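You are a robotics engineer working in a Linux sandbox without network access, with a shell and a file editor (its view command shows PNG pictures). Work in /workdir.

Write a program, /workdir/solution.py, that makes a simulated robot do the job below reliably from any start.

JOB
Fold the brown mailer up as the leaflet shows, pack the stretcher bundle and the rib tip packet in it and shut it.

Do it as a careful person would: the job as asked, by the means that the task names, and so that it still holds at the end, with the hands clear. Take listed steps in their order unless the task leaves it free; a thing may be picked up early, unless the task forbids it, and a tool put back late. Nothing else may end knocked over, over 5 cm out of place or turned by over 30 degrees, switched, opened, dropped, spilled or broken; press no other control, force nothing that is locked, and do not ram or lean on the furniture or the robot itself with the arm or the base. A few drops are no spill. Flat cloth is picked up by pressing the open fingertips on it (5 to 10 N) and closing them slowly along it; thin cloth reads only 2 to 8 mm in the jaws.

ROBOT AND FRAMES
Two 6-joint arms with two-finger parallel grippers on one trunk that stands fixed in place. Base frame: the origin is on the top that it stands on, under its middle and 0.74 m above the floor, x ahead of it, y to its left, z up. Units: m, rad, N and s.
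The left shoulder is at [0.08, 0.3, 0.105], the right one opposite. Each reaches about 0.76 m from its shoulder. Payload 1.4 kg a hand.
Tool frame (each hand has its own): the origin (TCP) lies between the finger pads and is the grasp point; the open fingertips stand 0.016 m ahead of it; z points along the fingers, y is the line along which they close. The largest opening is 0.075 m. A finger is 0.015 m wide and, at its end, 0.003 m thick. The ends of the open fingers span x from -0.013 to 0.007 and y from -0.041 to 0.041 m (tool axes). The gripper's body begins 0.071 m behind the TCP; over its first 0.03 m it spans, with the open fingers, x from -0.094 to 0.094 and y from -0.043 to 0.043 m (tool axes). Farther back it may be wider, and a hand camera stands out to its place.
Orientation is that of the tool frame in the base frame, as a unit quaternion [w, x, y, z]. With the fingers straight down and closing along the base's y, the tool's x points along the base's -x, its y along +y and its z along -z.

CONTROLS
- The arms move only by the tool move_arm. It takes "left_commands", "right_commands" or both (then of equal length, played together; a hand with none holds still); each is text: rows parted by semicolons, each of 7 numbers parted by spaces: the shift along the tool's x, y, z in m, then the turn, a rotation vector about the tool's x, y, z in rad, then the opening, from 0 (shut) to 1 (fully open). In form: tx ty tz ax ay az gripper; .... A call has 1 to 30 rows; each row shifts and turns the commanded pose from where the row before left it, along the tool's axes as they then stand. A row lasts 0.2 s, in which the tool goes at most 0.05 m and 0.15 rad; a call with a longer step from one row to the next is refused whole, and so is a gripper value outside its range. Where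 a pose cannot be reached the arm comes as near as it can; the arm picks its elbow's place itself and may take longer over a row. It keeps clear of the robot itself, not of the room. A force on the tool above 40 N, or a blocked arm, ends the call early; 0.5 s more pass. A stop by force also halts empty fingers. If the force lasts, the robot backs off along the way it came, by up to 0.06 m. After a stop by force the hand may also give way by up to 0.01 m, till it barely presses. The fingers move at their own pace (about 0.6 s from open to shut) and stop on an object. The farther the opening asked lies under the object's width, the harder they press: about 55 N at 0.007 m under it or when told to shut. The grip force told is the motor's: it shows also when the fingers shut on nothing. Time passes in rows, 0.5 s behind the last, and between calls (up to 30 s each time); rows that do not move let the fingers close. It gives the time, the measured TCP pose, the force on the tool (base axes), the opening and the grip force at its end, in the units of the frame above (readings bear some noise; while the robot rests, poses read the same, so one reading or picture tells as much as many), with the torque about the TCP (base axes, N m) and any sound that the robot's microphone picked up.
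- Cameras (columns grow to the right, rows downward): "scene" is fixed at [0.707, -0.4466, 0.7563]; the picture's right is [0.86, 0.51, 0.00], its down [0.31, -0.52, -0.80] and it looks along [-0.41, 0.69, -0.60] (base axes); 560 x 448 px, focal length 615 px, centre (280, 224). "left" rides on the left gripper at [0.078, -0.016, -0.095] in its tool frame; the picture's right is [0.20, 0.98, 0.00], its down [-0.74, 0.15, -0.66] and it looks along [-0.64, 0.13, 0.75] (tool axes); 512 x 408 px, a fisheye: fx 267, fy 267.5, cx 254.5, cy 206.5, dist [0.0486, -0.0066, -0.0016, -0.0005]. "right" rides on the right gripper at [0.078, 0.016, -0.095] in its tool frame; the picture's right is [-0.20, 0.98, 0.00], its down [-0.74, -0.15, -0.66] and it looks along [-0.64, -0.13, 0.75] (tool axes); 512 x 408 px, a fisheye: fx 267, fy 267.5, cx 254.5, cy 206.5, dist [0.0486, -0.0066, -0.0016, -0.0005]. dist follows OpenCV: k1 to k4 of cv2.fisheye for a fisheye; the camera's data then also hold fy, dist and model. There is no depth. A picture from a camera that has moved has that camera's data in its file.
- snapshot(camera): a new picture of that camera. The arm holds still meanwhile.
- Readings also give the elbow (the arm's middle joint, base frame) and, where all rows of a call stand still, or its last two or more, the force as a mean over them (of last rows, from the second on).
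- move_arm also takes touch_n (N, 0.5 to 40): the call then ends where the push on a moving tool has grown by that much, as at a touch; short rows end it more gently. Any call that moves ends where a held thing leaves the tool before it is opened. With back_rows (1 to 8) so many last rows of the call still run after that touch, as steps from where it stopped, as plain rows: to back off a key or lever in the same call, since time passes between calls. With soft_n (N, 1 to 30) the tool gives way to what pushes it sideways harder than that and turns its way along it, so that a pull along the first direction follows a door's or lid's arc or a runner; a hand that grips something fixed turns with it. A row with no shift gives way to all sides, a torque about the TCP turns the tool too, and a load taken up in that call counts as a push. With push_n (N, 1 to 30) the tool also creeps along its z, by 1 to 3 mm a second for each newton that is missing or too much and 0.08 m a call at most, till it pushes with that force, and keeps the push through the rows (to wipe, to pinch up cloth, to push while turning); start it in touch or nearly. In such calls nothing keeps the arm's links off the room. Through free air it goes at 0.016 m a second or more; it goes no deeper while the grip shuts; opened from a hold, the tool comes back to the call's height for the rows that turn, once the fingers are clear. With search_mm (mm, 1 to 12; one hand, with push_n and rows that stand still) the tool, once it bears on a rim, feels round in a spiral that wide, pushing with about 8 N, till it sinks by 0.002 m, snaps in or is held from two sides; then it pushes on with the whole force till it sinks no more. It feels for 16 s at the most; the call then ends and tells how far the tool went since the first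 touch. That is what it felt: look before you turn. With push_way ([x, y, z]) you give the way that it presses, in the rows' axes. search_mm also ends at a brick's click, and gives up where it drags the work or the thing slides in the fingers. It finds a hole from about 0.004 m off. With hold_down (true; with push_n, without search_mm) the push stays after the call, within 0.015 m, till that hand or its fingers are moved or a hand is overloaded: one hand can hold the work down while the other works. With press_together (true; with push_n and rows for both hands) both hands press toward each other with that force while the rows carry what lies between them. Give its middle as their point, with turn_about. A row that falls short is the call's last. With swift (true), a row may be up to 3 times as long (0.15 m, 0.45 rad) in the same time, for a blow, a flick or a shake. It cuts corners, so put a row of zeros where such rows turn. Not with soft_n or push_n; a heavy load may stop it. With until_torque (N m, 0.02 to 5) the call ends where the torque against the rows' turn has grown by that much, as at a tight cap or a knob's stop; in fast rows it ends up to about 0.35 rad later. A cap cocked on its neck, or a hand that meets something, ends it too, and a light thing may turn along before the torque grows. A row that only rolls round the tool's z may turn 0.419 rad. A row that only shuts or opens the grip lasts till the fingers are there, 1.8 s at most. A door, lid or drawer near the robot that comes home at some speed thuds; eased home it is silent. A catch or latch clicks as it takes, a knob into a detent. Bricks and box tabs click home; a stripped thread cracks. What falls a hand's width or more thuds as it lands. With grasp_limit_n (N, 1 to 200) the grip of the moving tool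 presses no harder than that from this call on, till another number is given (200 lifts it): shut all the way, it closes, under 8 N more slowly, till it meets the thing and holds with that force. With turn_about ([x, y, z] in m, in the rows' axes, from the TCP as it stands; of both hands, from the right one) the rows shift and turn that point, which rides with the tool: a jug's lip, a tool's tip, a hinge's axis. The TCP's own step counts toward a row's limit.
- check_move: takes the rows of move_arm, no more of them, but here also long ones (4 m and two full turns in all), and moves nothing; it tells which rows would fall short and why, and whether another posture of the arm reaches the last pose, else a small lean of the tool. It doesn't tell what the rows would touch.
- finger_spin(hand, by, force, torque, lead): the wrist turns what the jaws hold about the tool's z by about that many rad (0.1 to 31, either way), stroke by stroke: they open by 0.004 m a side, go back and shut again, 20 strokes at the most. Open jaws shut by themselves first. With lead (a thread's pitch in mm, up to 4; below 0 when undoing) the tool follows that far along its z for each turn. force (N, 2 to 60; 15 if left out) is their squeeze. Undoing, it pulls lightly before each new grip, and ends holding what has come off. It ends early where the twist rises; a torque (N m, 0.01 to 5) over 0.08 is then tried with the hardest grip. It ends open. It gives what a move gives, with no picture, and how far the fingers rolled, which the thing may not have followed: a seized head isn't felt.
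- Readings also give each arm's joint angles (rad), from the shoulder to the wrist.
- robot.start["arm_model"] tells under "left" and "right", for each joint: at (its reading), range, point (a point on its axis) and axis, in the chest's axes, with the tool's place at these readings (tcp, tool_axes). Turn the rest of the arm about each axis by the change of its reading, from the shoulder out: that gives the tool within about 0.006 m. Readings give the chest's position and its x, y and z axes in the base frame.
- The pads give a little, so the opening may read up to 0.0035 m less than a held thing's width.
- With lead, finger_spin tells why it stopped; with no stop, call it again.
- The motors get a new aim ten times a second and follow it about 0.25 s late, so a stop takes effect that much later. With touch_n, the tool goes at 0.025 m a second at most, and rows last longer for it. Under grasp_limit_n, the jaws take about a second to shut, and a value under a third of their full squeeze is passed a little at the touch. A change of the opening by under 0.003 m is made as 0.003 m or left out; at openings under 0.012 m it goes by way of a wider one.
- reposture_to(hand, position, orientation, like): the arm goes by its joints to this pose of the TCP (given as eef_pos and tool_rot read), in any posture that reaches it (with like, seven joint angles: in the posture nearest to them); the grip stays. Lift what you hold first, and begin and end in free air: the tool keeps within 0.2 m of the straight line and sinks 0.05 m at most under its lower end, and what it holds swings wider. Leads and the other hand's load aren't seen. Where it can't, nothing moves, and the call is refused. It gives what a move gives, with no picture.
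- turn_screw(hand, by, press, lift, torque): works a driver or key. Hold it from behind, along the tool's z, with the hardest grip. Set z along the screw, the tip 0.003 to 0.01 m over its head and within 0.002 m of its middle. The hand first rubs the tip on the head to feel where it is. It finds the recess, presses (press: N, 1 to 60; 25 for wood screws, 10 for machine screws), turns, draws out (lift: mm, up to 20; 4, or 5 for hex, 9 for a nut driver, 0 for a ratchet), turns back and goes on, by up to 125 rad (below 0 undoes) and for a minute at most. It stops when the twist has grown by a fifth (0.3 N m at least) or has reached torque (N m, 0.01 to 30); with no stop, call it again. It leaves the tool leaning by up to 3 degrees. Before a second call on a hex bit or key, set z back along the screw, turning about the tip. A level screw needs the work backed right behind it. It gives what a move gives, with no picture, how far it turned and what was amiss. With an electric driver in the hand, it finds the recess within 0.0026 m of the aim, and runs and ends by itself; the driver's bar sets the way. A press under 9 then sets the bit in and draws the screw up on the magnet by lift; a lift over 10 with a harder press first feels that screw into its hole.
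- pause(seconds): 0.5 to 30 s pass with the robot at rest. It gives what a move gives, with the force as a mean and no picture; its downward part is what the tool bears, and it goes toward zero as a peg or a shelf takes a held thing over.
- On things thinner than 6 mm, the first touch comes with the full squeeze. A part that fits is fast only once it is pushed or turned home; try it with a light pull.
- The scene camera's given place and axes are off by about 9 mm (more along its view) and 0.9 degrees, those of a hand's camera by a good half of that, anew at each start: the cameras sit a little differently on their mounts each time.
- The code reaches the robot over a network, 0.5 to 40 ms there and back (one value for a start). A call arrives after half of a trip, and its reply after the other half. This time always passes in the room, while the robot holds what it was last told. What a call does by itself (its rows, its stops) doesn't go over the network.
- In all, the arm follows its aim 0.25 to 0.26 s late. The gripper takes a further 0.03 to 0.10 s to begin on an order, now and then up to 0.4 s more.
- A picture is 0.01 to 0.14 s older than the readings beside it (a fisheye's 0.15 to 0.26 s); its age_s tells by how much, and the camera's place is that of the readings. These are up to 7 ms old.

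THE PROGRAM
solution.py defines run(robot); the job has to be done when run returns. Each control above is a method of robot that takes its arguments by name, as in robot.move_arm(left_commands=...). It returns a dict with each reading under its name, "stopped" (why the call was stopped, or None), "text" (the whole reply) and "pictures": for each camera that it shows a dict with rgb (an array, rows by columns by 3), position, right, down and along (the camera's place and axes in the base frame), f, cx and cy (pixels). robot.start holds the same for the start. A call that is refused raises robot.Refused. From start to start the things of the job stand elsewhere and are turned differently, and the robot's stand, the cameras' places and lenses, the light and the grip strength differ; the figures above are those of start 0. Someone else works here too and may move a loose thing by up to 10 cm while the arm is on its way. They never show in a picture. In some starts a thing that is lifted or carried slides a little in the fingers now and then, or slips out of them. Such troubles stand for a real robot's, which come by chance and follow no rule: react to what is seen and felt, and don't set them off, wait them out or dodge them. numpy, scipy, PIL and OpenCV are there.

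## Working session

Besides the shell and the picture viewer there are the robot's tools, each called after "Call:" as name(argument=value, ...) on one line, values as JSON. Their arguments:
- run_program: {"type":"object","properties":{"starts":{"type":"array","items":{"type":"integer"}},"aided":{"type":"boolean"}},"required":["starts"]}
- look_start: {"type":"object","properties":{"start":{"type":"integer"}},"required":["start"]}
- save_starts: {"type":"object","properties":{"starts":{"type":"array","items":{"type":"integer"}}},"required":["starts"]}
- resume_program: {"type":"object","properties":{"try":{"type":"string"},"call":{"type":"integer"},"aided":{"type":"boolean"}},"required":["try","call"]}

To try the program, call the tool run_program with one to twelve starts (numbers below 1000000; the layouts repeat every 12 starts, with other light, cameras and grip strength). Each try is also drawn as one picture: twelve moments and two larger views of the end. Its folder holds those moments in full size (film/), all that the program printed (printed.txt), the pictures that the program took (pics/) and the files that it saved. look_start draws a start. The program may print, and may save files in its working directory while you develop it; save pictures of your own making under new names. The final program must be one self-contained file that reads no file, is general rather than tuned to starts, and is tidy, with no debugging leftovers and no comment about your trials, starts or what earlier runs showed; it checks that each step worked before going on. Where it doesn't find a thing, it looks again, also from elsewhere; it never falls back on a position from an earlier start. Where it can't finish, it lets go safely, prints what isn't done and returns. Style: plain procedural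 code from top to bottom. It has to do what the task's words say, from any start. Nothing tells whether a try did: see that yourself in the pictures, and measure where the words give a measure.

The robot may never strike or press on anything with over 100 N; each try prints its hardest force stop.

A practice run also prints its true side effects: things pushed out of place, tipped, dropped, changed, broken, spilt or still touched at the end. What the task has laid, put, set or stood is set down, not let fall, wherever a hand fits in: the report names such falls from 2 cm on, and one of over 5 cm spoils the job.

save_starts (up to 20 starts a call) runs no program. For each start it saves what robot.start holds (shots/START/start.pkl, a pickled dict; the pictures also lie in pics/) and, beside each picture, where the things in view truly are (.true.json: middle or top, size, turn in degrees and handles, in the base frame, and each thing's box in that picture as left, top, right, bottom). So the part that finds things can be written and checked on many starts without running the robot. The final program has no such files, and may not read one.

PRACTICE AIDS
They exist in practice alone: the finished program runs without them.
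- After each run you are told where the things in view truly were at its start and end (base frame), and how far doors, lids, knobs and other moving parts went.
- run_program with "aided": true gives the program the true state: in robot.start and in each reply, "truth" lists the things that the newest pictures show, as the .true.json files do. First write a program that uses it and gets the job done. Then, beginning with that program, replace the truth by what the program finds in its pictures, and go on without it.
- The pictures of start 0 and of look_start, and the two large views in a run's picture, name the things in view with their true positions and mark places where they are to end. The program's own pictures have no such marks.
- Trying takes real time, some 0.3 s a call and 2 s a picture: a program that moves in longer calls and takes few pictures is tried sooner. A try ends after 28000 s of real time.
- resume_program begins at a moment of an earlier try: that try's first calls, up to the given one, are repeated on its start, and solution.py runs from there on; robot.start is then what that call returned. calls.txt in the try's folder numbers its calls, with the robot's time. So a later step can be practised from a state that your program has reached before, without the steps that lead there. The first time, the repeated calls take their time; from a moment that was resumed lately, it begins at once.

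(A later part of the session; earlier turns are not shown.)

```bash
cd /workdir; cat src/10_arm.py src/20_box.py
```

```text
"""Fold the mailer, pack the two goods in it and shut it."""
import itertools
import re
from collections import namedtuple
from types import SimpleNamespace

import cv2
import numpy as np
from scipy.optimize import least_squares
from scipy.spatial.distance import cdist
from scipy.spatial.transform import Rotation

rad, deg = np.radians, np.degrees
SIDE = {'left': 1, 'right': -1}
OTHER = {'left': 'right', 'right': 'left'}
X, Y, Z = np.eye(3)
ZERO = np.zeros(3)
G = SimpleNamespace()       # what the program knows about the robot and the room


class Failed(Exception):
    """A step did not work."""


# ---------------------------------------------------------------- geometry

def V(*values):
    return np.array(values, float)


def unit(v):
    return v / (np.linalg.norm(v, axis=-1, keepdims=True) + 1e-12)


def sind(a):
    return np.sin(rad(a))


def cosd(a):
    return np.cos(rad(a))


def Rx(a):
    c, s = np.cos(a), np.sin(a)
    return np.array([[1, 0, 0], [0, c, -s], [0, s, c]])


def Ry(a):
    c, s = np.cos(a), np.sin(a)
    return np.array([[c, 0, s], [0, 1, 0], [-s, 0, c]])


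def Rz(a):
    c, s = np.cos(a), np.sin(a)
    return np.array([[c, -s, 0], [s, c, 0], [0, 0, 1]])


def heading_of(R):
    return deg(np.arctan2(R[1, 0], R[0, 0]))


def turn_of(R):
    return Rotation.from_matrix(R).as_rotvec()


def turned(v):
    return Rotation.from_rotvec(v).as_matrix()


def frame(z, y):
    """Tool axes with the fingers along z, closing as nearly along y as they can."""
    z = unit(z)
    y = unit(y - z * (y @ z))
    return np.column_stack([np.cross(y, z), y, z])


def downward(heading, lean=0, toward=None):
    """Fingers down, the camera's side facing away from `heading`; the tips lean `toward` a heading (degrees)."""
    toward = heading if toward is None else toward
    return turned(rad(lean) * V(sind(toward), -cosd(toward), 0)) @ Rz(rad(heading)) @ Ry(np.pi)


# ---------------------------------------------------------------- the arms

JOINT_LOW = V(-2.583, -1.536, 0.48, -1.536, 0.035, -2.059)
JOINT_HIGH = V(3.019, 2.059, 3.054, 1.536, 3.107, 2.059)
STIFFNESS = V(80, 80, 80, 10, 11, 10)       # N m / rad
UPPER_ARM, FOREARM, WRIST, HAND = 0.264, V(-0.06, 0, 0.245), 0.074, V(0.044, 0, 0.1663)
TIP = V(0.002, 0, 0.015)                    # the shut fingers' end, in the tool frame


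def foot(h):
    return V(0.06, 0.3 * SIDE[h], 0.105)


def links(h, q):
    """Each joint's point and axis, and the tool's pose."""
    s = SIDE[h]
    R1 = Rz(-s * q[0])
    R2 = R1 @ Ry(q[1])
    R3 = R2 @ Ry(q[2])
    R4 = R3 @ Ry(q[3])
    R5 = R4 @ Rx(-s * (q[4] - np.pi / 2))
    R6 = R5 @ Rz(-s * q[5])
    p2 = foot(h) + 0.02 * R1[:, 0]
    p3 = p2 + UPPER_ARM * R2[:, 2]
    p4 = p3 + R3 @ FOREARM
    p5 = p4 + WRIST * R4[:, 2]
    axes = [-s * Z, R2[:, 1], R2[:, 1], R2[:, 1], -s * R4[:, 0], -s * R6[:, 2]]
    return np.array([foot(h), p2, p3, p4, p5, p5]), np.array(axes), p5 + R6 @ HAND, R6


def fk(h, q):
    return links(h, q)[2:]


def ik(h, p, R):
    """The joint angles for a tool pose."""
    s = SIDE[h]
    d = p - R @ HAND - foot(h)
    yaw = np.arctan2(d[1], d[0])
    M = Rz(-yaw) @ R
    pitch = np.arctan2(M[0, 2], M[2, 2]) % (2 * np.pi)
    M = Ry(-pitch) @ M
    side = np.arctan2(-M[1, 2], M[2, 2])
    M = Rx(-side) @ M
    r, z = np.hypot(d[0], d[1]) - 0.02 - WRIST * np.sin(pitch), d[2] - WRIST * np.cos(pitch)
    fore = np.linalg.norm(FOREARM)
    stretch = (r * r + z * z - UPPER_ARM ** 2 - fore ** 2) / (2 * UPPER_ARM * fore)
    bend = np.arccos(np.clip(stretch, -1, 1))
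    q2 = np.arctan2(r, z) - np.arctan2(fore * np.sin(bend), UPPER_ARM + fore * np.cos(bend))
    q3 = bend + np.arctan2(-FOREARM[0], FOREARM[2])
    return V(-s * yaw, q2, q3, pitch - q2 - q3, np.pi / 2 - s * side, -s * np.arctan2(M[1, 0], M[0, 0]))


def balls(h, q):
    """The arm as a set of balls: middle and radius."""
    points, axes, p, R = links(h, q)
    elbow, wrist = points[2], points[3]
    found = [[*(elbow + (wrist - elbow) * t), 0.05] for t in (0, 0.25, 0.5, 0.75)]
    found += [[*wrist, 0.042], [*(points[4] + 0.068 * SIDE[h] * axes[4]), 0.043]]
    for x, z, radius in ((-44, -170, 40), (-44, -125, 36), (-70, -85, 46), (-20, -85, 46), (84, -105, 22),
                         (35, -110, 15), (-25, -45, 32), (-3, -5, 18)):
        found.append([*(p + R @ V(x, 0, z) / 1000), radius / 1000])
    return np.array(found)


def margins(h, q):
    """How much room an arm has, in m: to its joints' limits, the trunk and both arms' feet."""
    body = balls(h, q)[4:]
    posts = np.array([(0, 0, 0.045), (*foot(h)[:2], 0.095), (*foot(OTHER[h])[:2], 0.05)])
    gaps = np.linalg.norm(body[:, None, :2] - posts[:, :2], axis=-1) - body[:, 3:] - posts[:, 2]
    gaps[0, 1] = 1          # the wrist can't get at its own foot
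    return np.r_[(q - JOINT_LOW) / 4, (JOINT_HIGH - q) / 4, gaps.min(0)]


def room(h, aim):
    return margins(h, orders(h, aim)).min()


def apart(left, right):
    """The gap between the two arms at their aims."""
    a, b = (balls(h, ik(h, aim.p, aim.R)) for h, aim in zip(SIDE, (left, right)))
    return (np.linalg.norm(a[:, None, :3] - b[:, :3], axis=-1) - a[:, 3:] - b[:, 3]).min()


def read_pose(h):
    w, x, y, z = G.reply[h + '_tool_rot']
    return np.array(G.reply[h + '_eef_pos']), Rotation.from_quat([x, y, z, w]).as_matrix()


def read_joints(h):
    return ik(h, *read_pose(h))


def tool(h):
    """Where the tool truly is: the joints' readings are off by G.offset."""
    return fk(h, read_joints(h) + G.offset[h])


def width(h):
    return G.reply[h + '_width']


# A true tool pose, the opening (None: as it is), and the force and torque that the tool is to exert there.
Aim = namedtuple('Aim', 'p R grip force torque', defaults=(None, ZERO, ZERO))


def orders(h, aim):
    """The joint readings to ask for, such that the soft arm stands at the aim under its load."""
    q = ik(h, aim.p, aim.R)
    points, axes, _, _ = links(h, q)
    load = (axes * (np.cross(aim.p - points, aim.force) + aim.torque)).sum(1)
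    return q + load / STIFFNESS - G.offset[h]


def command_for(h, aim):
    """The pose to ask for, given way a little where the arm has no room for the aim."""
    q = orders(h, aim)
    p, R = fk(h, q)

    def errors(q):
        point, axes = fk(h, q)
        return np.r_[point - p, 0.1 * turn_of(axes @ R.T), 10 * np.minimum(0, margins(h, q) - 0.008)]

    return (p, R) if margins(h, q).min() > 0.008 else fk(h, least_squares(errors, q, max_nfev=30).x)


def set_offset(h, offset):
    """Take other joint offsets for an arm that stands in free air."""
    G.offset[h] = offset
    G.aim[h] = Aim(*fk(h, ik(h, *G.command[h]) + offset))


def between(a, b, t):
    def mix(u, v):
        return u + (v - u) * t
    return Aim(mix(a.p, b.p), a.R @ turned(t * turn_of(a.R.T @ b.R)), b.grip,
               mix(a.force, b.force), mix(a.torque, b.torque))


def rows_needed(a, b, step):
    """How many rows take pose a to pose b, at `step` m or 3 * `step` rad a row."""
    far = max(np.linalg.norm(b[0] - a[0]), np.linalg.norm(turn_of(a[1].T @ b[1])) / 3)
    return max(1, int(np.ceil(far / step)))


def play(tracks, **options):
    """Send each hand's list of aims as rows."""
    plan = []
    now = dict(G.command)
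    for number, aims in enumerate(zip(*tracks.values())):
        poses = {h: command_for(h, aim) for h, aim in zip(tracks, aims)}
        n = max(rows_needed(now[h], poses[h], 0.047) for h in tracks)
        plan += [(number, {h: between(Aim(*now[h]), Aim(*poses[h], aim.grip), (i + 1) / n) for h, aim in zip(tracks, aims)})
                 for i in range(n)]
        now.update(poses)
    while plan:
        part, plan, rows = plan[:30], plan[30:], {h: [] for h in tracks}
        for _, row in part:
            for h, aim in row.items():
                p, R = G.command[h]
                G.command[h] = aim.p, aim.R
                G.grip[h] = G.grip[h] if aim.grip is None else aim.grip
                values = [*R.T @ (aim.p - p), *turn_of(R.T @ aim.R), G.grip[h]]
                rows[h].append(' '.join('%.6f' % v for v in values))
        G.reply = G.robot.move_arm(**{h + '_commands': ';'.join(rows[h]) for h in rows}, **options)
        G.heard += str(G.reply.get('heard', ''))
        trouble = G.reply['stopped'] or next((v for k, v in G.reply.items() if 'reach' in k), None)
        if trouble:
            # A stop takes the arms' pressure off: their commands are then their readings.
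            slack = [h for h in SIDE if h in tracks or np.linalg.norm(G.reply[h + '_contact_force']) < 2]
            G.command.update({h: read_pose(h) for h in slack})
            row, short = re.search(r'row (\d+)', trouble), re.search(r'short by ([\d.]+) m and ([\d.]+) rad', trouble)
            if 'left the tool' not in trouble and not (short and float(short[1]) < 0.025 and float(short[2]) < 0.2):
                G.aim.update({h: Aim(*tool(h)) for h in slack})
                raise Failed('a move ended early: %s' % trouble)
            number = part[min(int(row[1]), len(part)) - 1 if row else -1][0] + bool(short)
            count = min(len(aims[number:]) for aims in tracks.values())
            play({h: tracks[h][number:] if h in tracks else [G.aim[h]] * max(1, count)
                  for h in slack if count or h not in tracks}, **options)
            break
    for h in tracks:
        G.aim[h] = tracks[h][-1]._replace(grip=None)


def move(step=0.04, options={}, **ways):
    """Take one hand or both along straight lines through their aims (equally many for both)."""
    tracks = {h: [] for h in ways}
    last = dict(G.aim)
    for aims in zip(*ways.values()):
        n = max(rows_needed(last[h], aim, step) for h, aim in zip(ways, aims))
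        for h, aim in zip(ways, aims):
            tracks[h] += [between(last[h], aim, (i + 1) / n) for i in range(n)]
            last[h] = aim
    play(tracks, **options)


def go(h, *aims, step=0.04, **options):
    move(step, options, **{h: aims})


def follow(h, aims, enough=None, limit=7.0):
    """Go through aims on the mailer, pushing harder where this soft arm, or the one that holds it, gives way.

    Ends as soon as the tool's pose is `enough`, and tells whether it came so far."""
    held, extra = tool(OTHER[h])[0], ZERO
    for aim in aims:
        go(h, aim._replace(force=aim.force + extra), step=0.01)
        st('follow %s' % extra.round(1), h)
        p, R = tool(h)
        p = p - (tool(OTHER[h])[0] - held)
        if enough and enough(p, R):
            return True
        points, axes, _, _ = links(h, ik(h, aim.p, aim.R))
        levers = np.cross(axes, aim.p - points)
        extra = extra + 0.8 * np.linalg.solve(levers.T / STIFFNESS @ levers, aim.p - p)
        extra *= limit / max(limit, np.linalg.norm(extra))
    return False


FINGER_BALLS = np.array([(1, 1, 11, 6), (-3, 2, 0, 10), (-10, 4, -17, 16), (-8, 9, -40, 16), (-36, 9, -42, 18),
                         (-8, 11, -62, 16), (-42, 11, -62, 16), (-76, 11, -60, 19)]) / 1000
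BODY_BALLS = np.array([(x, y, -86, 23) for x in (-76, -43, -10) for y in (-24, 24)] + [(84, 16, -105, 21), (84, -16, -105, 21),
                      (55, 0, -108, 16), (25, 0, -112, 14), (-44, 0, -125, 34), (-44, 0, -165, 36)]) / 1000


def fine_balls(h, q, opening, load=0.0):
    """The arm as smaller balls; what it holds stands out by `load` on either side."""
    fingers = FINGER_BALLS + opening * V(0, 0.0375, 0, 0)
    held = np.linspace((-load, 0, 0.01, 0.025), (load, 0, 0.01, 0.025), 7 * (load > 0))
    hand, (p, R) = np.vstack([fingers, fingers * [1, -1, 1, 1], BODY_BALLS, held]), fk(h, q)
    return np.vstack([balls(h, q)[:6], np.column_stack([p + hand[:, :3] @ R.T, hand[:, 3]])])


def clearance(h, q, opening, obstacles, load=0.0):
    """How far an arm is from the table and from some balls."""
    arm = fine_balls(h, q, opening, load)
    gaps = cdist(arm[:, :3], obstacles[:, :3]) - arm[:, 3:] - obstacles[:, 3]
    return min(gaps.min(), (arm[:, 2] - arm[:, 3] + (arm[:, 0] - arm[:, 3] > G.edge)).min())


def route(h, aim, load):
    """Joint angles on a way to an aim that stays clear of the mailer, the goods and the other arm."""
    start, end, other = (ik(g, a.p, a.R) for g, a in ((h, G.aim[h]), (h, aim), (OTHER[h], G.aim[OTHER[h]])))
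    obstacles = np.vstack([things_in_the_way(), balls(OTHER[h], other)])
    opening = G.grip[h] if aim.grip is None else aim.grip

    def free(q):
        return V(clearance(h, q, opening, obstacles, load), room(h, Aim(*fk(h, q))))

    ends, random, best = (free(start), free(end)), np.random.default_rng(0), (-9, None)
    for spread in np.linspace(0, 0.6, 600):
        shares, noise = np.sort(random.uniform(0.1, 0.9, (2, 1)), 0), random.normal(size=6) + random.normal(size=(2, 6)) / 2
        corners = [start, *(start + (end - start) * shares + spread * noise * V(0.5, 0.7, 0.7, 1, 0.6, 0.6)), end]
        way = [q for a, b in zip(corners, corners[1:]) for q in np.linspace(a, b, 2 + int(np.abs(b - a).max() / 0.05))[1:]]
        worst = 9
        for k in random.permutation(len(way)):
            needed = np.minimum(*(gap + 0.05 * np.abs(way[k] - q).max() for gap, q in zip(ends, (start, end))))
            worst = min(worst, (free(way[k]) - np.minimum(needed, 0.025)).min())
            if worst < best[0]:
                break
        best = max(best, (worst, way), key=lambda found: found[0])
        if best[0] > -0.003:
            break
    if best[0] < -0.011: print('   tight route', h, round(1000 * best[0]), (1000 * np.array(ends)).round().tolist())  # dbg
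    return best[1][::-2][::-1]


def swing(h, aim, load=0.0):
    """Go through free air by the joints, which avoids their limits on the way."""
    set_offset(h, G.calibrated[h])
    play({h: [Aim(*fk(h, q), aim.grip) for q in route(h, aim, load)]})


def set_grip(h, opening, **options):
    play({h: [G.aim[h]._replace(grip=opening)]}, **options)


def shifted(aim, by):
    return aim._replace(p=aim.p + by)


def backed(aim, distance):
    """The aim drawn back along its fingers."""
    return shifted(aim, -distance * aim.R[:, 2])


def anchor(h, aim):
    """Go to an aim in free air in a way that also tells exactly what the arm's command is."""
    p, R = command_for(h, aim)
    x, y, z, w = Rotation.from_matrix(R).as_quat().tolist()
    G.reply = G.robot.reposture_to(hand=h, position=p.tolist(), orientation=[w, x, y, z])
    G.command[h], G.aim[h] = (p, R), aim._replace(grip=None)


def for_hand(h, p, R):
    """Poses are written for the right hand; the left one takes their mirror image."""
    M = np.diag([1.0, -SIDE[h], 1.0])
    return M @ p, M @ R @ M


def out_of_the_way(h, angle):
    """The aim of an arm swung out to its own side by an angle."""
    return Aim(*for_hand(h, V(0.06 + 0.285 * cosd(angle), -0.3 - 0.285 * sind(angle), 0.13), downward(5 - angle)))


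def parked(h):
    return out_of_the_way(h, G.parking[h])


# ---------------------------------------------------------------- the mailer's shape
# Its frame: the origin under the middle of the bottom, x toward the front wall, z up. Sizes in mm.

CARD = 0.003
Panel = namedtuple('Panel', 'parent point axis outline')


def cut_panels():
    ear = [(55.5, 97.3), (114, 97.3), (114, 100), (111.5, 126), (96, 145.3), (59, 145.3), (55.5, 141)]
    notch = [(116.5 - 11 * cosd(a), 11 * sind(a)) for a in range(-90, 91, 30)]
    tuck = [(-222, 86.5), (-262, 86.5), (-271, 84), (-277.5, 77.5), (-280, 68.5)]
    inner = [(50, 170.7), (50, 231), (36, 231), (36, 234), (18, 234), (18, 231)]
    wing = [(-218, 89.4), (-120, 89.4), (-123, 108), (-132, 125), (-146, 138), (-164, 145), (-198, 145)]

    def oblong(x0, x1, y0, y1):
        return [(x0, y0), (x1, y0), (x1, y1), (x0, y1)]

    def mirrored(outline, x, y):
        return [(x * a, y * b) for a, b in outline[::x * y]]

    cuts = {'bottom': (None, (0, 0), Z, oblong(-54, 54, -100.7, 100.7)),
            'front': ('bottom', (54, 0), -Y, [(54, 97.3), (54, -97.3), (116.5, -97.3)] + notch + [(116.5, 97.3)]),
            'back': ('bottom', (-54, 0), Y, oblong(-117, -54, -97.3, 97.3)),
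            'lid': ('back', (-117, 0), Y, oblong(-222, -117, -89.4, 89.4)),
            'tuck': ('lid', (-222, 0), Y, tuck + mirrored(tuck, 1, -1))}
    for h, s in SIDE.items():
        for name, parent, y, outline in (('front ear', 'front', 97.3, ear),
                                         ('back ear', 'back', 97.3, mirrored(ear, -1, 1)),
                                         ('outer', 'bottom', 100.7, oblong(-54, 54, 100.7, 163.7)),
                                         ('top', h + ' outer', 163.7, oblong(-50, 50, 163.7, 170.7)),
                                         ('inner', h + ' top', 170.7, inner + mirrored(inner, -1, 1)),
                                         ('wing', 'lid', 89.4, wing)):
            cuts[h + ' ' + name] = (parent, (0, s * y), s * X, mirrored(outline, 1, s))
    return {name: Panel(parent, V(*point, 500 * CARD) / 1000, axis, np.array(outline) / 1000)
            for name, (parent, point, axis, outline) in cuts.items()}


PANELS = cut_panels()


def panel_poses(box, folds):
    """Each panel's turn and shift out of the flat blank's frame, for a box pose and fold angles in degrees."""
    poses = {}
    for name, panel in PANELS.items():
        p, R = poses.get(panel.parent, box)
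        fold = turned(panel.axis * rad(folds.get(name, 0)))
        poses[name] = p + R @ (panel.point - fold @ panel.point), R @ fold
    return poses


def inside(outline, points):
    a, b = outline[:, None], np.roll(outline, -1, 0)[:, None]
    x, y = points[:, 0], points[:, 1]
    cross = a[..., 0] + (y - a[..., 1]) * (b[..., 0] - a[..., 0]) / (b[..., 1] - a[..., 1] + 1e-12)
    return (((a[..., 1] > y) != (b[..., 1] > y)) & (x < cross)).sum(0) % 2 == 1


def rim_points(step=0.004):
    """Points along every panel's rim: the panel's number, the place and the way outward."""
    found = []
    for k, panel in enumerate(PANELS.values()):
        for a, b in zip(panel.outline, np.roll(panel.outline, -1, 0)):
            n, (u, v) = max(1, int(np.linalg.norm(b - a) / step)), unit(b - a)
            found += [(k, [*(a + (b - a) * (i + 0.5) / n), CARD / 2], [v, -u, 0]) for i in range(n)]
    return [np.array(column) for column in zip(*found)]


RIM_PANEL, RIM_POINT, RIM_OUT = rim_points()


def first_hit(poses, eye, rays):
    """The number of the panel that each ray meets first (-1: none), and how far away."""
    nearest, which = np.full(len(rays), 9.0), np.full(len(rays), -1)
    for k, (name, (p, R)) in enumerate(poses.items()):
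        o, d = (eye - p) @ R, rays @ R
        s = (CARD / 2 - o[2]) / np.where(np.abs(d[:, 2]) < 1e-9, 1e-9, d[:, 2])
        hit = (s > 0) & (s < nearest) & inside(PANELS[name].outline, o[:2] + s[:, None] * d[:, :2])
        nearest[hit], which[hit] = s[hit], k
    return which, nearest


def things_in_the_way():
    """Balls that cover the mailer, the board and the goods that still lie on it."""
    found = [G.board]
    if G.box:
        for name, (p, R) in panel_poses(G.box, G.folds).items():
            outline = PANELS[name].outline
            x, y = (np.linspace(a + 0.003, b - 0.003, 2 + int((b - a) / 0.015)) for a, b in zip(outline.min(0), outline.max(0)))
            grid = np.stack(np.meshgrid(x, y, CARD / 2), -1).reshape(-1, 3)
            grid = grid[inside(outline, grid)]
            found.append(np.column_stack([p + grid @ R.T, np.full(len(grid), 0.005)]))
    for name, pose in G.goods.items():
        if pose:
            (c, B), size = pose, GOODS[name].size
            found.append([(*(c + t * size[0] * B[:, 0]), 0.6 * size[1]) for t in np.linspace(-0.45, 0.45, 7)])
    return np.vstack(found)


def placed(h, x, y, heading):
    """A pose of the mailer on the table, written for work with the right hand."""
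    return for_hand(h, V(x, y, 0), Rz(rad(heading)))


def on_box(h, point, R, grip=None, force=ZERO, torque=ZERO, tip=ZERO, box=None):
    """The aim that puts the tool's point `tip` at a point (mm) of the mailer's frame, written for the right hand."""
    p, B = G.box if box is None else box
    M = np.diag([1.0, -SIDE[h], 1.0])
    point, R = for_hand(h, np.asarray(point, float) / 1000 - R @ tip, R)
    return Aim(p + B @ point, B @ R, grip, B @ M @ force, -SIDE[h] * B @ M @ torque)
```

```bash
cd /workdir; cat src/30_see.py src/40_start.py
```

```text
# ---------------------------------------------------------------- seeing

def project(view, points):
    """Pixel places of points in the base frame."""
    cam = view.camera
    x, y, z = np.moveaxis((points - view.p) @ view.R, -1, 0)
    if 'dist' not in cam:
        z = np.maximum(z, 1e-3)
        return np.stack([cam['cx'] + cam['f'] * x / z, cam['cy'] + cam['f'] * y / z], -1)
    r = np.hypot(x, y) + 1e-12
    angle = np.arctan2(r, z)
    bent = angle * np.polyval([*cam['dist'][::-1], 1], np.minimum(angle, 1.45) ** 2) + 10 * (angle > 1.45)
    return np.stack([cam['cx'] + cam['f'] * bent * x / r, cam['cy'] + cam['fy'] * bent * y / r], -1)


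def sample(image, pixels):
    if not pixels.size:
        return np.zeros(pixels.shape[:2] + image.shape[2:])
    pixels = pixels.astype(np.float32)
    return cv2.remap(image, pixels[..., 0], pixels[..., 1], cv2.INTER_LINEAR, borderValue=0)


def view_of(camera, pose=None):
    """A picture with its camera's place; without a pose, the one that the robot tells."""
    p, R = pose or (np.array(camera['position']), np.column_stack([camera['right'], camera['down'], camera['along']]))
    arms = np.vstack([fine_balls(h, read_joints(h) + G.offset[h], width(h) / 0.075) for h in SIDE])
    return SimpleNamespace(camera=camera, p=p, R=R, rgb=cv2.GaussianBlur(camera['rgb'].astype(np.float32), (0, 0), 0.7),
                           arms=arms[np.linalg.norm(arms[:, :3] - p, axis=1) > arms[:, 3] + 0.02])


def look(name):
    camera = G.robot.snapshot(camera=name)['pictures'][name]
    if name == 'scene':
        return view_of(camera, G.scene)
    (p, R), (shift, turn) = tool(name), G.mount[name]
    return view_of(camera, (p + R @ shift, R @ turn))


def redness(rgb):
    """Above zero for card, below for the green table."""
    return (rgb[..., 0] - rgb[..., 1]) / (rgb.sum(-1) + 30)


def tan(rgb):
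    """About 0.2 for card, 0 for anything grey and -0.15 for the table, give or take the camera's tint."""
    return rgb @ V(2, -1, -1) / (rgb.sum(-1) + 30)


def unhidden(view, points):
    """Which points no arm covers."""
    rays, middles = unit(points - view.p), view.arms[:, :3] - view.p
    along = np.clip(rays @ middles.T, 0, np.linalg.norm(points - view.p, axis=1)[:, None] - 0.01)
    return (np.linalg.norm(along[..., None] * rays[:, None] - middles, axis=-1) > view.arms[:, 3]).all(1)


def from_above(view, height=0.0, cell=0.0025):
    """The picture redrawn as a map of a level plane, and each of its cells' places."""
    x, y = np.meshgrid(np.arange(-0.2, 0.65, cell), np.arange(-0.8, 0.85, cell), indexing='ij')
    points = np.stack([x, y, np.full_like(x, height)], -1)
    return sample(view.rgb, project(view, points)), points


FINGER_RIM = np.array([(7, 15, -33), (7, 6.6, -14), (7, 3.7, 1), (7, 2.4, 9), (6, 1.9, 14.5), (5, 1.2, 15.9),
                       (4, 0.3, 15.6), (-4, 0, 15.3), (-9.5, 0, 11), (-13, 0, 6.8), (-21, 0, -3), (-30, 0, -15.5)]) / 1000


def find_mount(h, camera):
    """Where a hand's camera sits in its tool frame, from the outline of the open fingers."""
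    view = view_of(camera)
    p, R = read_pose(h)
    p0, R0 = view.p, view.R = R.T @ (view.p - p), R.T @ view.R
    light = view.rgb.max(2) + 15
    points, ahead, sides = [], [], []
    for s in (-1, 1):
        rim = FINGER_RIM * [1, s, 1] + [0, s * width(h) / 2, 0]
        for a, b in zip(rim[:-1], rim[1:]):
            n = int(np.clip(np.linalg.norm(b - a) / 0.003, 2, 5))
            points += [a + (b - a) * (i + 0.5) / n for i in range(n)]
            ahead += [1e-4 * unit(b - a)] * n
            sides += [[s]] * n
    points = np.array(points)
    out = unit(project(view, points + ahead) - project(view, points))[:, ::-1] * [-1, 1] * sides
    grid = np.arange(-0.012, 0.0121, 0.001)
    shifts = np.stack(np.meshgrid(grid, grid, 1.5 * grid[::3]), -1).reshape(-1, 3) @ R0.T
    pixels = project(view, points - shifts[:, None])
    contrast = np.log((sample(light, pixels + 2 * out) + 1) / (sample(light, pixels - 2 * out) + 1))
    change = np.r_[shifts[np.clip(contrast, -0.1, 0.35).mean(1).argmax()], ZERO]

    def seen(change):
        view.p, view.R = p0 + change[:3], turned(change[3:]) @ R0
        return project(view, points)

    for span in (4, 3, 2, 2):
        pixels, steps = seen(change), np.arange(-span - 1, span + 1.01, 0.25)
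        profile = sample(light, pixels[:, None] + steps[:, None] * out[:, None])
        rise = profile[:, 8:] - profile[:, :-8]
        edge, clear = pixels + steps[4:-4][rise.argmax(1), None] * out, rise.max(1) > 8
        change = least_squares(lambda c: np.r_[softened(((seen(c) - edge) * out).sum(1)[clear], 0.7),
                                               c[:3] / 0.005, c[3:] / 0.003], change, x_scale=0.001).x
    seen(change)
    return view.p, view.R


def softened(errors, scale):
    """Errors whose squares grow only slowly beyond `scale`."""
    return np.sign(errors) * scale * np.sqrt(np.log1p((errors / scale) ** 2))


def find_table_edge(view, y):
    """How far ahead the table's green top ends at a place along its edge, which may run a little askew."""
    rgb, points = from_above(view)
    green = points[cv2.erode(np.uint8((redness(rgb) < -0.04) & (rgb[..., 1] > rgb[..., 2])), np.ones((3, 3))) > 0]
    if len(green) < 1000:
        raise Failed('the table is not in view')
    ends = [green[:, 0] + slope * (y - green[:, 1]) for slope in np.linspace(-0.07, 0.07, 29)]
    ends = [(np.sum(x > np.sort(x)[-30] - 0.006), np.sort(x)[-30]) for x in ends]
    return max(ends)[1] + 0.0025


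def search_blank(view, headings=range(0, 360, 3), near=None):
    """The flat blank's pose, to a few mm, and how well it fits (1 at best)."""
    cell = 0.005
    rgb, points = from_above(view, cell=cell)
    red = redness(rgb)
    score = cv2.copyMakeBorder((red > 0.03).astype(np.float32) - (red < -0.03), 64, 64, 64, 64, cv2.BORDER_CONSTANT)
    best = (-2, None)
    for heading in headings:
        shape = np.zeros((129, 129), np.uint8)
        for panel in PANELS.values():
            corners = (panel.outline @ Rz(rad(heading))[:2, :2].T / cell + 64)[:, ::-1]
            cv2.fillPoly(shape, [np.round(corners * 16).astype(np.int32)], 1, shift=4)
        pattern = 2.0 * shape - cv2.dilate(shape, np.ones((11, 11), np.uint8))
        fits = cv2.matchTemplate(score, pattern.astype(np.float32), cv2.TM_CCORR) / np.abs(pattern).sum()
        if near is not None:
            fits[np.linalg.norm(points - near, axis=-1) > 0.08] = -1
        if fits.max() > best[0]:
            best = fits.max(), (points[np.unravel_index(fits.argmax(), fits.shape)], Rz(rad(heading)))
    return best[1], best[0]


def rim_in_room(poses, index):
    p, R = (np.array(column)[RIM_PANEL[index]] for column in zip(*poses.values()))
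    return np.einsum('nij,nj->ni', R, RIM_POINT[index]) + p, np.einsum('nij,nj->ni', R, RIM_OUT[index]), R[:, :, 2]


def trace_outline(view, poses, span):
    """Where the mailer's outline shows, within `span` pixels of where it is expected.

    Gives the rim points' numbers, their steps to the card's corner, the pixels found and the ways outward."""
    points, out, normal = rim_in_room(poses, slice(None))
    away = unit(np.cross(np.cross(normal, out), points - view.p))
    away *= np.sign((away * out).sum(1))[:, None]
    corner = np.sign((away * normal).sum(1))[:, None] * normal * CARD / 2
    points = points + corner
    free = unhidden(view, points)
    for gap in (0.001, 0.005):
        free &= first_hit(poses, view.p, unit(points + gap * away - view.p))[0] < 0
    index = np.nonzero(free)[0]
    points, away = points[index], away[index]
    pixels = project(view, points)
    along = unit(project(view, points + 0.001 * np.cross(away, unit(points - view.p))) - pixels)
    across = along[:, ::-1] * [-1, 1]
    across *= np.sign(((project(view, points + 0.001 * away) - pixels) * across).sum(1))[:, None]
    steps = np.arange(-span - 3, span + 3.01, 0.5)
    profile = sample(view.rgb, pixels[:, None] + steps[:, None] * across[:, None])
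    colour, light, shown = tan(profile), np.log(profile + 10), profile.sum(-1) > 25
    card = np.median(colour[shown[:, 0], 0]) - 0.1 if shown[:, 0].any() else 1
    drop = np.linalg.norm(light[:, 4:-8] - light[:, 8:-4], axis=-1) * shown[:, 12:]
    drop *= (colour[:, :-12] > card) & (colour[:, 12:] < card - 0.03)
    peak = drop.argmax(1)
    good = (drop.max(1) > 0.15) & (peak > 0) & (peak < drop.shape[1] - 1)
    a, b, c = (drop[good, peak[good] + k] for k in (-1, 0, 1))
    offset = steps[6:-6][peak[good]] + 0.5 * np.clip(0.5 * (a - c) / (a - 2 * b + c - 1e-9), -0.5, 0.5)
    return index[good], corner[index[good]], pixels[good] + offset[:, None] * across[good], across[good]


def hangs_on(name, hinge):
    return name is not None and (name == hinge or hangs_on(PANELS[name].parent, hinge))


ON_TABLE = V(0.03, 0.03, 0.001, 0.004, 0.004, 0.2)      # how far a pose may be off: m and rad
NEAR = V(0.005, 0.005, 0.001, 0.004, 0.004, 0.03)
HELD = V(0.004, 0.004, 0.003, 0.015, 0.015, 0.025)
ANYWHERE = V(0.02, 0.02, 0.02, 0.08, 0.08, 0.08)
JOINT_PLAY = rad(V(0.4, 0.4, 0.4, 0.8, 0.8, 1.5))


def fit_mailer(view, box, folds, doubt=ON_TABLE, loose={}, spans=(16, 10, 6, 4, 3), h=None):
    """Refine the mailer's pose, and the folds named in `loose` (with their doubt in degrees), on its outline.

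    With the hand that took the picture, its joints' offsets are refined too."""
    prior = np.diag(9 / np.r_[doubt, JOINT_PLAY, rad(list(loose.values()))] ** 2)
    swings = np.array([[hangs_on(name, hinge) for hinge in loose] for name in PANELS], float)
    change, pivots, axes = np.zeros(len(prior)), np.zeros((6, 3)), np.zeros((6, 3))

    def state():
        return ((box[0] + change[:3], turned(change[3:6]) @ box[1]),
                {**folds, **{name: folds.get(name, 0) + deg(a) for name, a in zip(loose, change[12:])}})

    for span in spans:
        index, corner, edge, across = trace_outline(view, panel_poses(*state()), span)
        for _ in range(3 * (len(index) > 10)):
            poses = panel_poses(*state())
            if h:
                pivots, axes, p, R = links(h, read_joints(h) + G.offset[h] + change[6:12])
                view.p, view.R = p + R @ G.mount[h][0], R @ G.mount[h][1]
            points = rim_in_room(poses, index)[0] + corner
            pixels = project(view, points)
            slope = np.column_stack([((project(view, points + 1e-5 * e) - pixels) * across).sum(1) / 1e-5 for e in np.eye(3)])
            columns = [slope, np.cross(points - poses['bottom'][0], slope)]
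            columns += [np.cross(slope, points - pivot) @ axis for pivot, axis in zip(pivots, axes)]
            for k, name in enumerate(loose):
                p, R = poses[name]
                columns.append(np.cross(points - p - R @ PANELS[name].point, slope) @ R @ PANELS[name].axis * swings[RIM_PANEL[index], k])
            slopes, errors = np.column_stack(columns), ((pixels - edge) * across).sum(1)
            weighed = slopes.T / (1 + (errors / max(0.7, span / 4)) ** 2)
            change -= np.linalg.solve(weighed @ slopes + prior, weighed @ errors + prior @ change)
    if len(index) <= 10:
        return SimpleNamespace(box=box, folds=folds, support=0, traced=1)
    box, folds = state()
    return SimpleNamespace(box=box, folds=folds, support=int((np.abs(errors) < 1.2).sum()), traced=len(errors),
                           offset=change[6:12], spread=np.linalg.inv(weighed @ slopes + prior))


def outline_of(folds):
    return rim_in_room(panel_poses((ZERO, np.eye(3)), folds), slice(None))[0]


def silhouette(view, box, outline):
    shape = np.zeros(view.rgb.shape[:2], np.uint8)
    pixels = np.int32(np.clip(np.round(project(view, box[0] + outline @ box[1].T)), -3000, 3000))
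    for k in range(len(PANELS)):
        cv2.fillPoly(shape, [pixels[RIM_PANEL == k]], 1)
    return shape > 0


def card_in(view):
    """For each pixel 1 if it has the card's colour, -1 if not, and 0 where an arm may be."""
    clear = np.ones(view.rgb.shape[:2], np.uint8)
    for ball in view.arms[(view.arms[:, :3] - view.p) @ view.R[:, 2] > 0.02]:
        size = 1.15 * view.camera['f'] * np.arcsin(ball[3] / np.linalg.norm(ball[:3] - view.p))
        cv2.circle(clear, np.int32(project(view, ball[:3])).tolist(), int(size + 2), 0, -1)
    colour = tan(view.rgb)
    card = np.median(np.r_[colour[silhouette(view, G.box, outline_of(G.folds)) & (clear > 0) & (colour > 0.1)], 0.2])
    return np.clip((colour - card + 0.1) / 0.03, -1, 1) * clear


def search_pose(view, card):
    """The pose near the last known one in which the mailer's silhouette covers the most card."""
    outline, best = outline_of(G.folds), G.box
    for step, reach in ((0.03, 4), (0.012, 2), (0.005, 1)):
        shifts = step * np.arange(-reach, reach + 1)
        best = max(((best[0] + V(x, y, 0), Rz(5 * turn) @ best[1]) for x, y, turn in itertools.product(shifts, repeat=3)),
                   key=lambda box: card[silhouette(view, box, outline)].sum())
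    return best


def search_folds(view, card, box, folds, names):
    """The folds, with those named set to quite another angle where the silhouette calls for it."""
    area = (np.linalg.norm(box[0] - view.p) / view.camera['f']) ** 2
    for name in names:
        now = folds[name]
        folds = {**folds, name: max((now, *range(0, 100, 7)), key=lambda a: -4e-4 * (a != now) - 4e-6 * abs(a - now)
                                    + area * card[silhouette(view, box, outline_of({**folds, name: a}))].sum())}
    return folds


def levelled(box):
    return box[0] * [1, 1, 0], Rz(rad(heading_of(box[1])))


def locate(camera, names, tilted):
    """The best fit of the mailer to a new picture, with the named folds open to doubt; None if it is no good."""
    h, view = camera if camera in SIDE else None, look(camera)
    card, place = card_in(view), (view.p, view.R)
    doubt = HELD if tilted else NEAR if h else ON_TABLE
    loose = {name: 8 if name in names else 3 if tilted or G.folds[name] > 5 else 0.7 for name in list(PANELS)[1:]}

    def fit(box, folds):
        view.p, view.R = place
        found = fit_mailer(view, box, folds, doubt, loose, (30, 22, 15, 10, 6, 4, 3)[2 * (not h):], h)
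        within = card[silhouette(view, found.box, outline_of(found.folds))]
        found.missing = (within < -0.5).sum() / (1 + np.count_nonzero(within))
        found.good = found.support > max(30, found.traced / 2) and found.missing < 0.2
        view.p, view.R = place
        return found

    tries = [fit(G.box, G.folds)]
    if not tilted:
        tries += [fit(tries[0].box, tries[0].folds), fit(search_pose(view, card), G.folds)]
    if not h:
        tries += [fit(found.box, search_folds(view, card, found.box, found.folds, names)) for found in tries[1:]]
    found = max(tries, key=lambda f: f.support * (1 - f.missing) * (1 + f.good) * (1 + 0.1 * (f is tries[0])))
    D.tries = tries  # dbg
    if found.good:
        G.box = found.box if tilted else levelled(found.box)
        G.folds.update({name: found.folds[name] for name in names})
        return found


def observe(*names, tilted=False):
    """Bring the mailer's pose and some folds up to date, if the scene camera sees enough of it."""
    return locate('scene', names, tilted)


def expect(folds):
    """Check that some folds have come to rest near the given angles."""
    G.folds.update(folds)
    observe(*folds)
    for name, angle in folds.items():
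        if G.folds[name] < angle - 25:
            raise Failed('the fold of the %s has not held' % name)


def sight(h, *names, tilted=False):
    """Look with a hand that hovers near the mailer, and set right both its own place and the mailer's."""
    before = G.box
    found = locate(h, names, tilted)
    if not (found or observe(tilted=tilted)) or np.linalg.norm(G.box[0] - before[0]) > 0.035:
        raise Failed('the mailer is not where it should be')
    if found:
        set_offset(h, G.offset[h] + found.offset)
# ---------------------------------------------------------------- getting ready

def gap_between(a, b):
    """How far apart two poses of the mailer are: m and degrees."""
    return np.linalg.norm(a[0] - b[0]), deg(np.linalg.norm(turn_of(a[1].T @ b[1])))


def best_parking(h, camera):
    """How far an arm has to swing out, so as not to hide the work from a camera."""
    points = np.stack(np.meshgrid(np.linspace(0.1, 0.4, 10), np.linspace(-0.3, 0.3, 20), (0, 0.1)), -1).reshape(-1, 3)

    def shown(angle):
        arm = fine_balls(h, ik(h, *out_of_the_way(h, angle)[:2]), 1.0)
        return unhidden(SimpleNamespace(p=np.array(camera['position']), arms=arm), points).mean() - angle / 4000

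    return max(range(50, 101, 10), key=shown)


def wake(robot):
    G.robot, G.reply, G.heard = robot, robot.start, ''
    G.scene, G.edge, G.box, G.folds, G.goods = None, 0.5, None, dict.fromkeys(PANELS, 0), {}
    G.holder, G.carried, G.board = None, None, np.zeros((1, 4))
    G.offset, G.calibrated = ({h: np.zeros(6) for h in SIDE} for _ in range(2))
    G.grip = {h: 1.0 for h in SIDE}
    G.command = {h: read_pose(h) for h in SIDE}
    G.aim = {h: Aim(*read_pose(h)) for h in SIDE}
    G.mount = {h: find_mount(h, robot.start['pictures'][h]) for h in SIDE}
    G.parking = {h: best_parking(h, robot.start['pictures']['scene']) for h in SIDE}
    for h in SIDE:
        anchor(h, parked(h))


def in_sight(h, aim, points):
    """Which points a hand's camera would show from an aim, clear of its own gripper."""
    shift, turn = G.mount[h]
    view = SimpleNamespace(camera=G.robot.start['pictures'][h], p=aim.p + aim.R @ shift, R=aim.R @ turn)
    u, v = project(view, points).T
    return (np.abs(u - 256) < 235) & (v > 15) & (v < 300) & ((v < 200) | (np.abs(u - 256) < 70) | (np.abs(u - 256) > 160))


def survey_aims(h, box, count=6):
    """Poses from which a hand's camera sees much of the blank's outline, in postures as unlike as can be."""
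    points, out, _ = rim_in_room(panel_poses(box, {}), slice(None))
    beside = points + 0.005 * out
    outline = points[(first_hit(panel_poses(box, {}), box[0] + Z, unit(beside - box[0] - Z))[0] < 0)
                     & (beside[:, 0] < G.edge - 0.02)]
    random, found = np.random.default_rng(0), []
    for _ in range(2500):
        p = V(random.uniform(0.19, 0.38), box[0][1] + random.uniform(-0.2, 0.2), random.uniform(0.08, 0.14))
        aim = Aim(p, downward(random.uniform(0, 360), random.uniform(0, 35), random.uniform(0, 360)))
        q = ik(h, aim.p, aim.R)
        joints, axes, _, _ = links(h, q)
        if joints[4, 0] > 0.17 and abs(q[0]) < 1.15 and room(h, aim) > 0.035:
            effect = np.hstack([np.cross(axes, p - joints) / 0.0015, axes / 0.007])
            found.append((in_sight(h, aim, outline).sum(), aim, effect @ effect.T))
    found = sorted(found, key=lambda f: -f[0])[:max(count, len(found) // 4)]
    known, aims = np.eye(6), []
    while found and len(aims) < count:
        _, aim, gain = found.pop(int(np.argmax([np.linalg.slogdet(known + f[2])[1] - sum(
            1 / (0.1 + np.linalg.norm(turn_of(f[1].R.T @ a.R))) for a in aims) for f in found])))
        known = known + gain
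        aims.append(aim)
    return aims


def sighting(h, found):
    """A hand's joint readings, the mailer's pose in its tool frame, and the weights for that pose's errors."""
    (p, R), (c, B) = tool(h), found.box
    lever = np.eye(6)
    lever[:3, 3:] = np.cross(np.eye(3), c - p).T
    spread = 16 * found.spread[:6, :6] + lever @ np.diag([0.0015] * 3 + [0.008] * 3) ** 2 @ lever.T
    return h, read_joints(h), R.T @ (c - p), R.T @ B, np.linalg.inv(np.linalg.cholesky(spread))


def survey(box):
    """Look at the blank with both hands."""
    sightings = []
    for h in SIDE:
        for aim in survey_aims(h, box):
            swing(h, aim)
            G.reply = G.robot.pause(seconds=0.5)
            view = look(h)
            guess = search_blank(view, heading_of(box[1]) + np.arange(-9, 10, 3), box[0])[0]
            found = fit_mailer(view, guess, {}, ANYWHERE, spans=(30, 24, 16, 10, 6, 4, 3, 3))
            if found.support > max(60, 0.7 * found.traced):
                sightings.append(sighting(h, found))
        swing(h, parked(h))
    return sightings


def agree(sightings, box, doubt=0.02):
    """The blank's pose and the joints' offsets with which all sightings agree best."""
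    def unpacked(x):
        return (box[0] + V(x[0], x[1], 0), Rz(x[2]) @ box[1]), {'left': x[3:9], 'right': x[9:15]}

    def errors(x):
        (c, B), offset = unpacked(x)
        found = [x[:3] / doubt, x[3:] / 0.03]
        for h, q, point, axes, weights in sightings:
            p, R = fk(h, q + offset[h])
            found.append(softened(weights @ np.r_[p + R @ point - c, turn_of(R @ axes @ B.T)], 3))
        return np.concatenate(found)

    return unpacked(least_squares(errors, np.zeros(15), x_scale=0.01).x)


def find_blank():
    """A picture of the scene camera and the blank's pose in it. Where it does not show, the arms make way."""
    for angle in (None, 100, 30):
        for h in SIDE if angle else ():
            G.parking[h] = angle
            swing(h, parked(h))
        view = look('scene')
        box, quality = search_blank(view)
        found = fit_mailer(view, box, {}, ANYWHERE, spans=(8, 6, 4, 3, 2))
        if quality > 0.35 and found.support > 60:
            return view, found.box
    raise Failed('the flat mailer is not in view')


def calibrate():
    """Find the joints' offsets, the blank's pose and the scene camera's."""
    for _ in range(4):
        view, before = find_blank()
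        G.edge = find_table_edge(view, 0)
        sightings = survey(levelled(before))
        view, after = find_blank()
        shift, turn = gap_between(before, after)
        if shift < 0.004 and turn < 1 and all(sum(s[0] == h for s in sightings) >= 3 for h in SIDE):
            break
    else:
        raise Failed('the hands could not see the blank lying still')
    G.box, G.calibrated = agree(sightings, levelled(before))
    for h in SIDE:
        set_offset(h, G.calibrated[h])
    turn = G.box[1] @ after[1].T
    G.scene = view.p, view.R = G.box[0] + turn @ (view.p - after[0]), turn @ view.R
    G.edge = find_table_edge(view, G.box[0][1] / 2)
    G.first = 'right' if G.box[0][1] > 0 else 'left'
```

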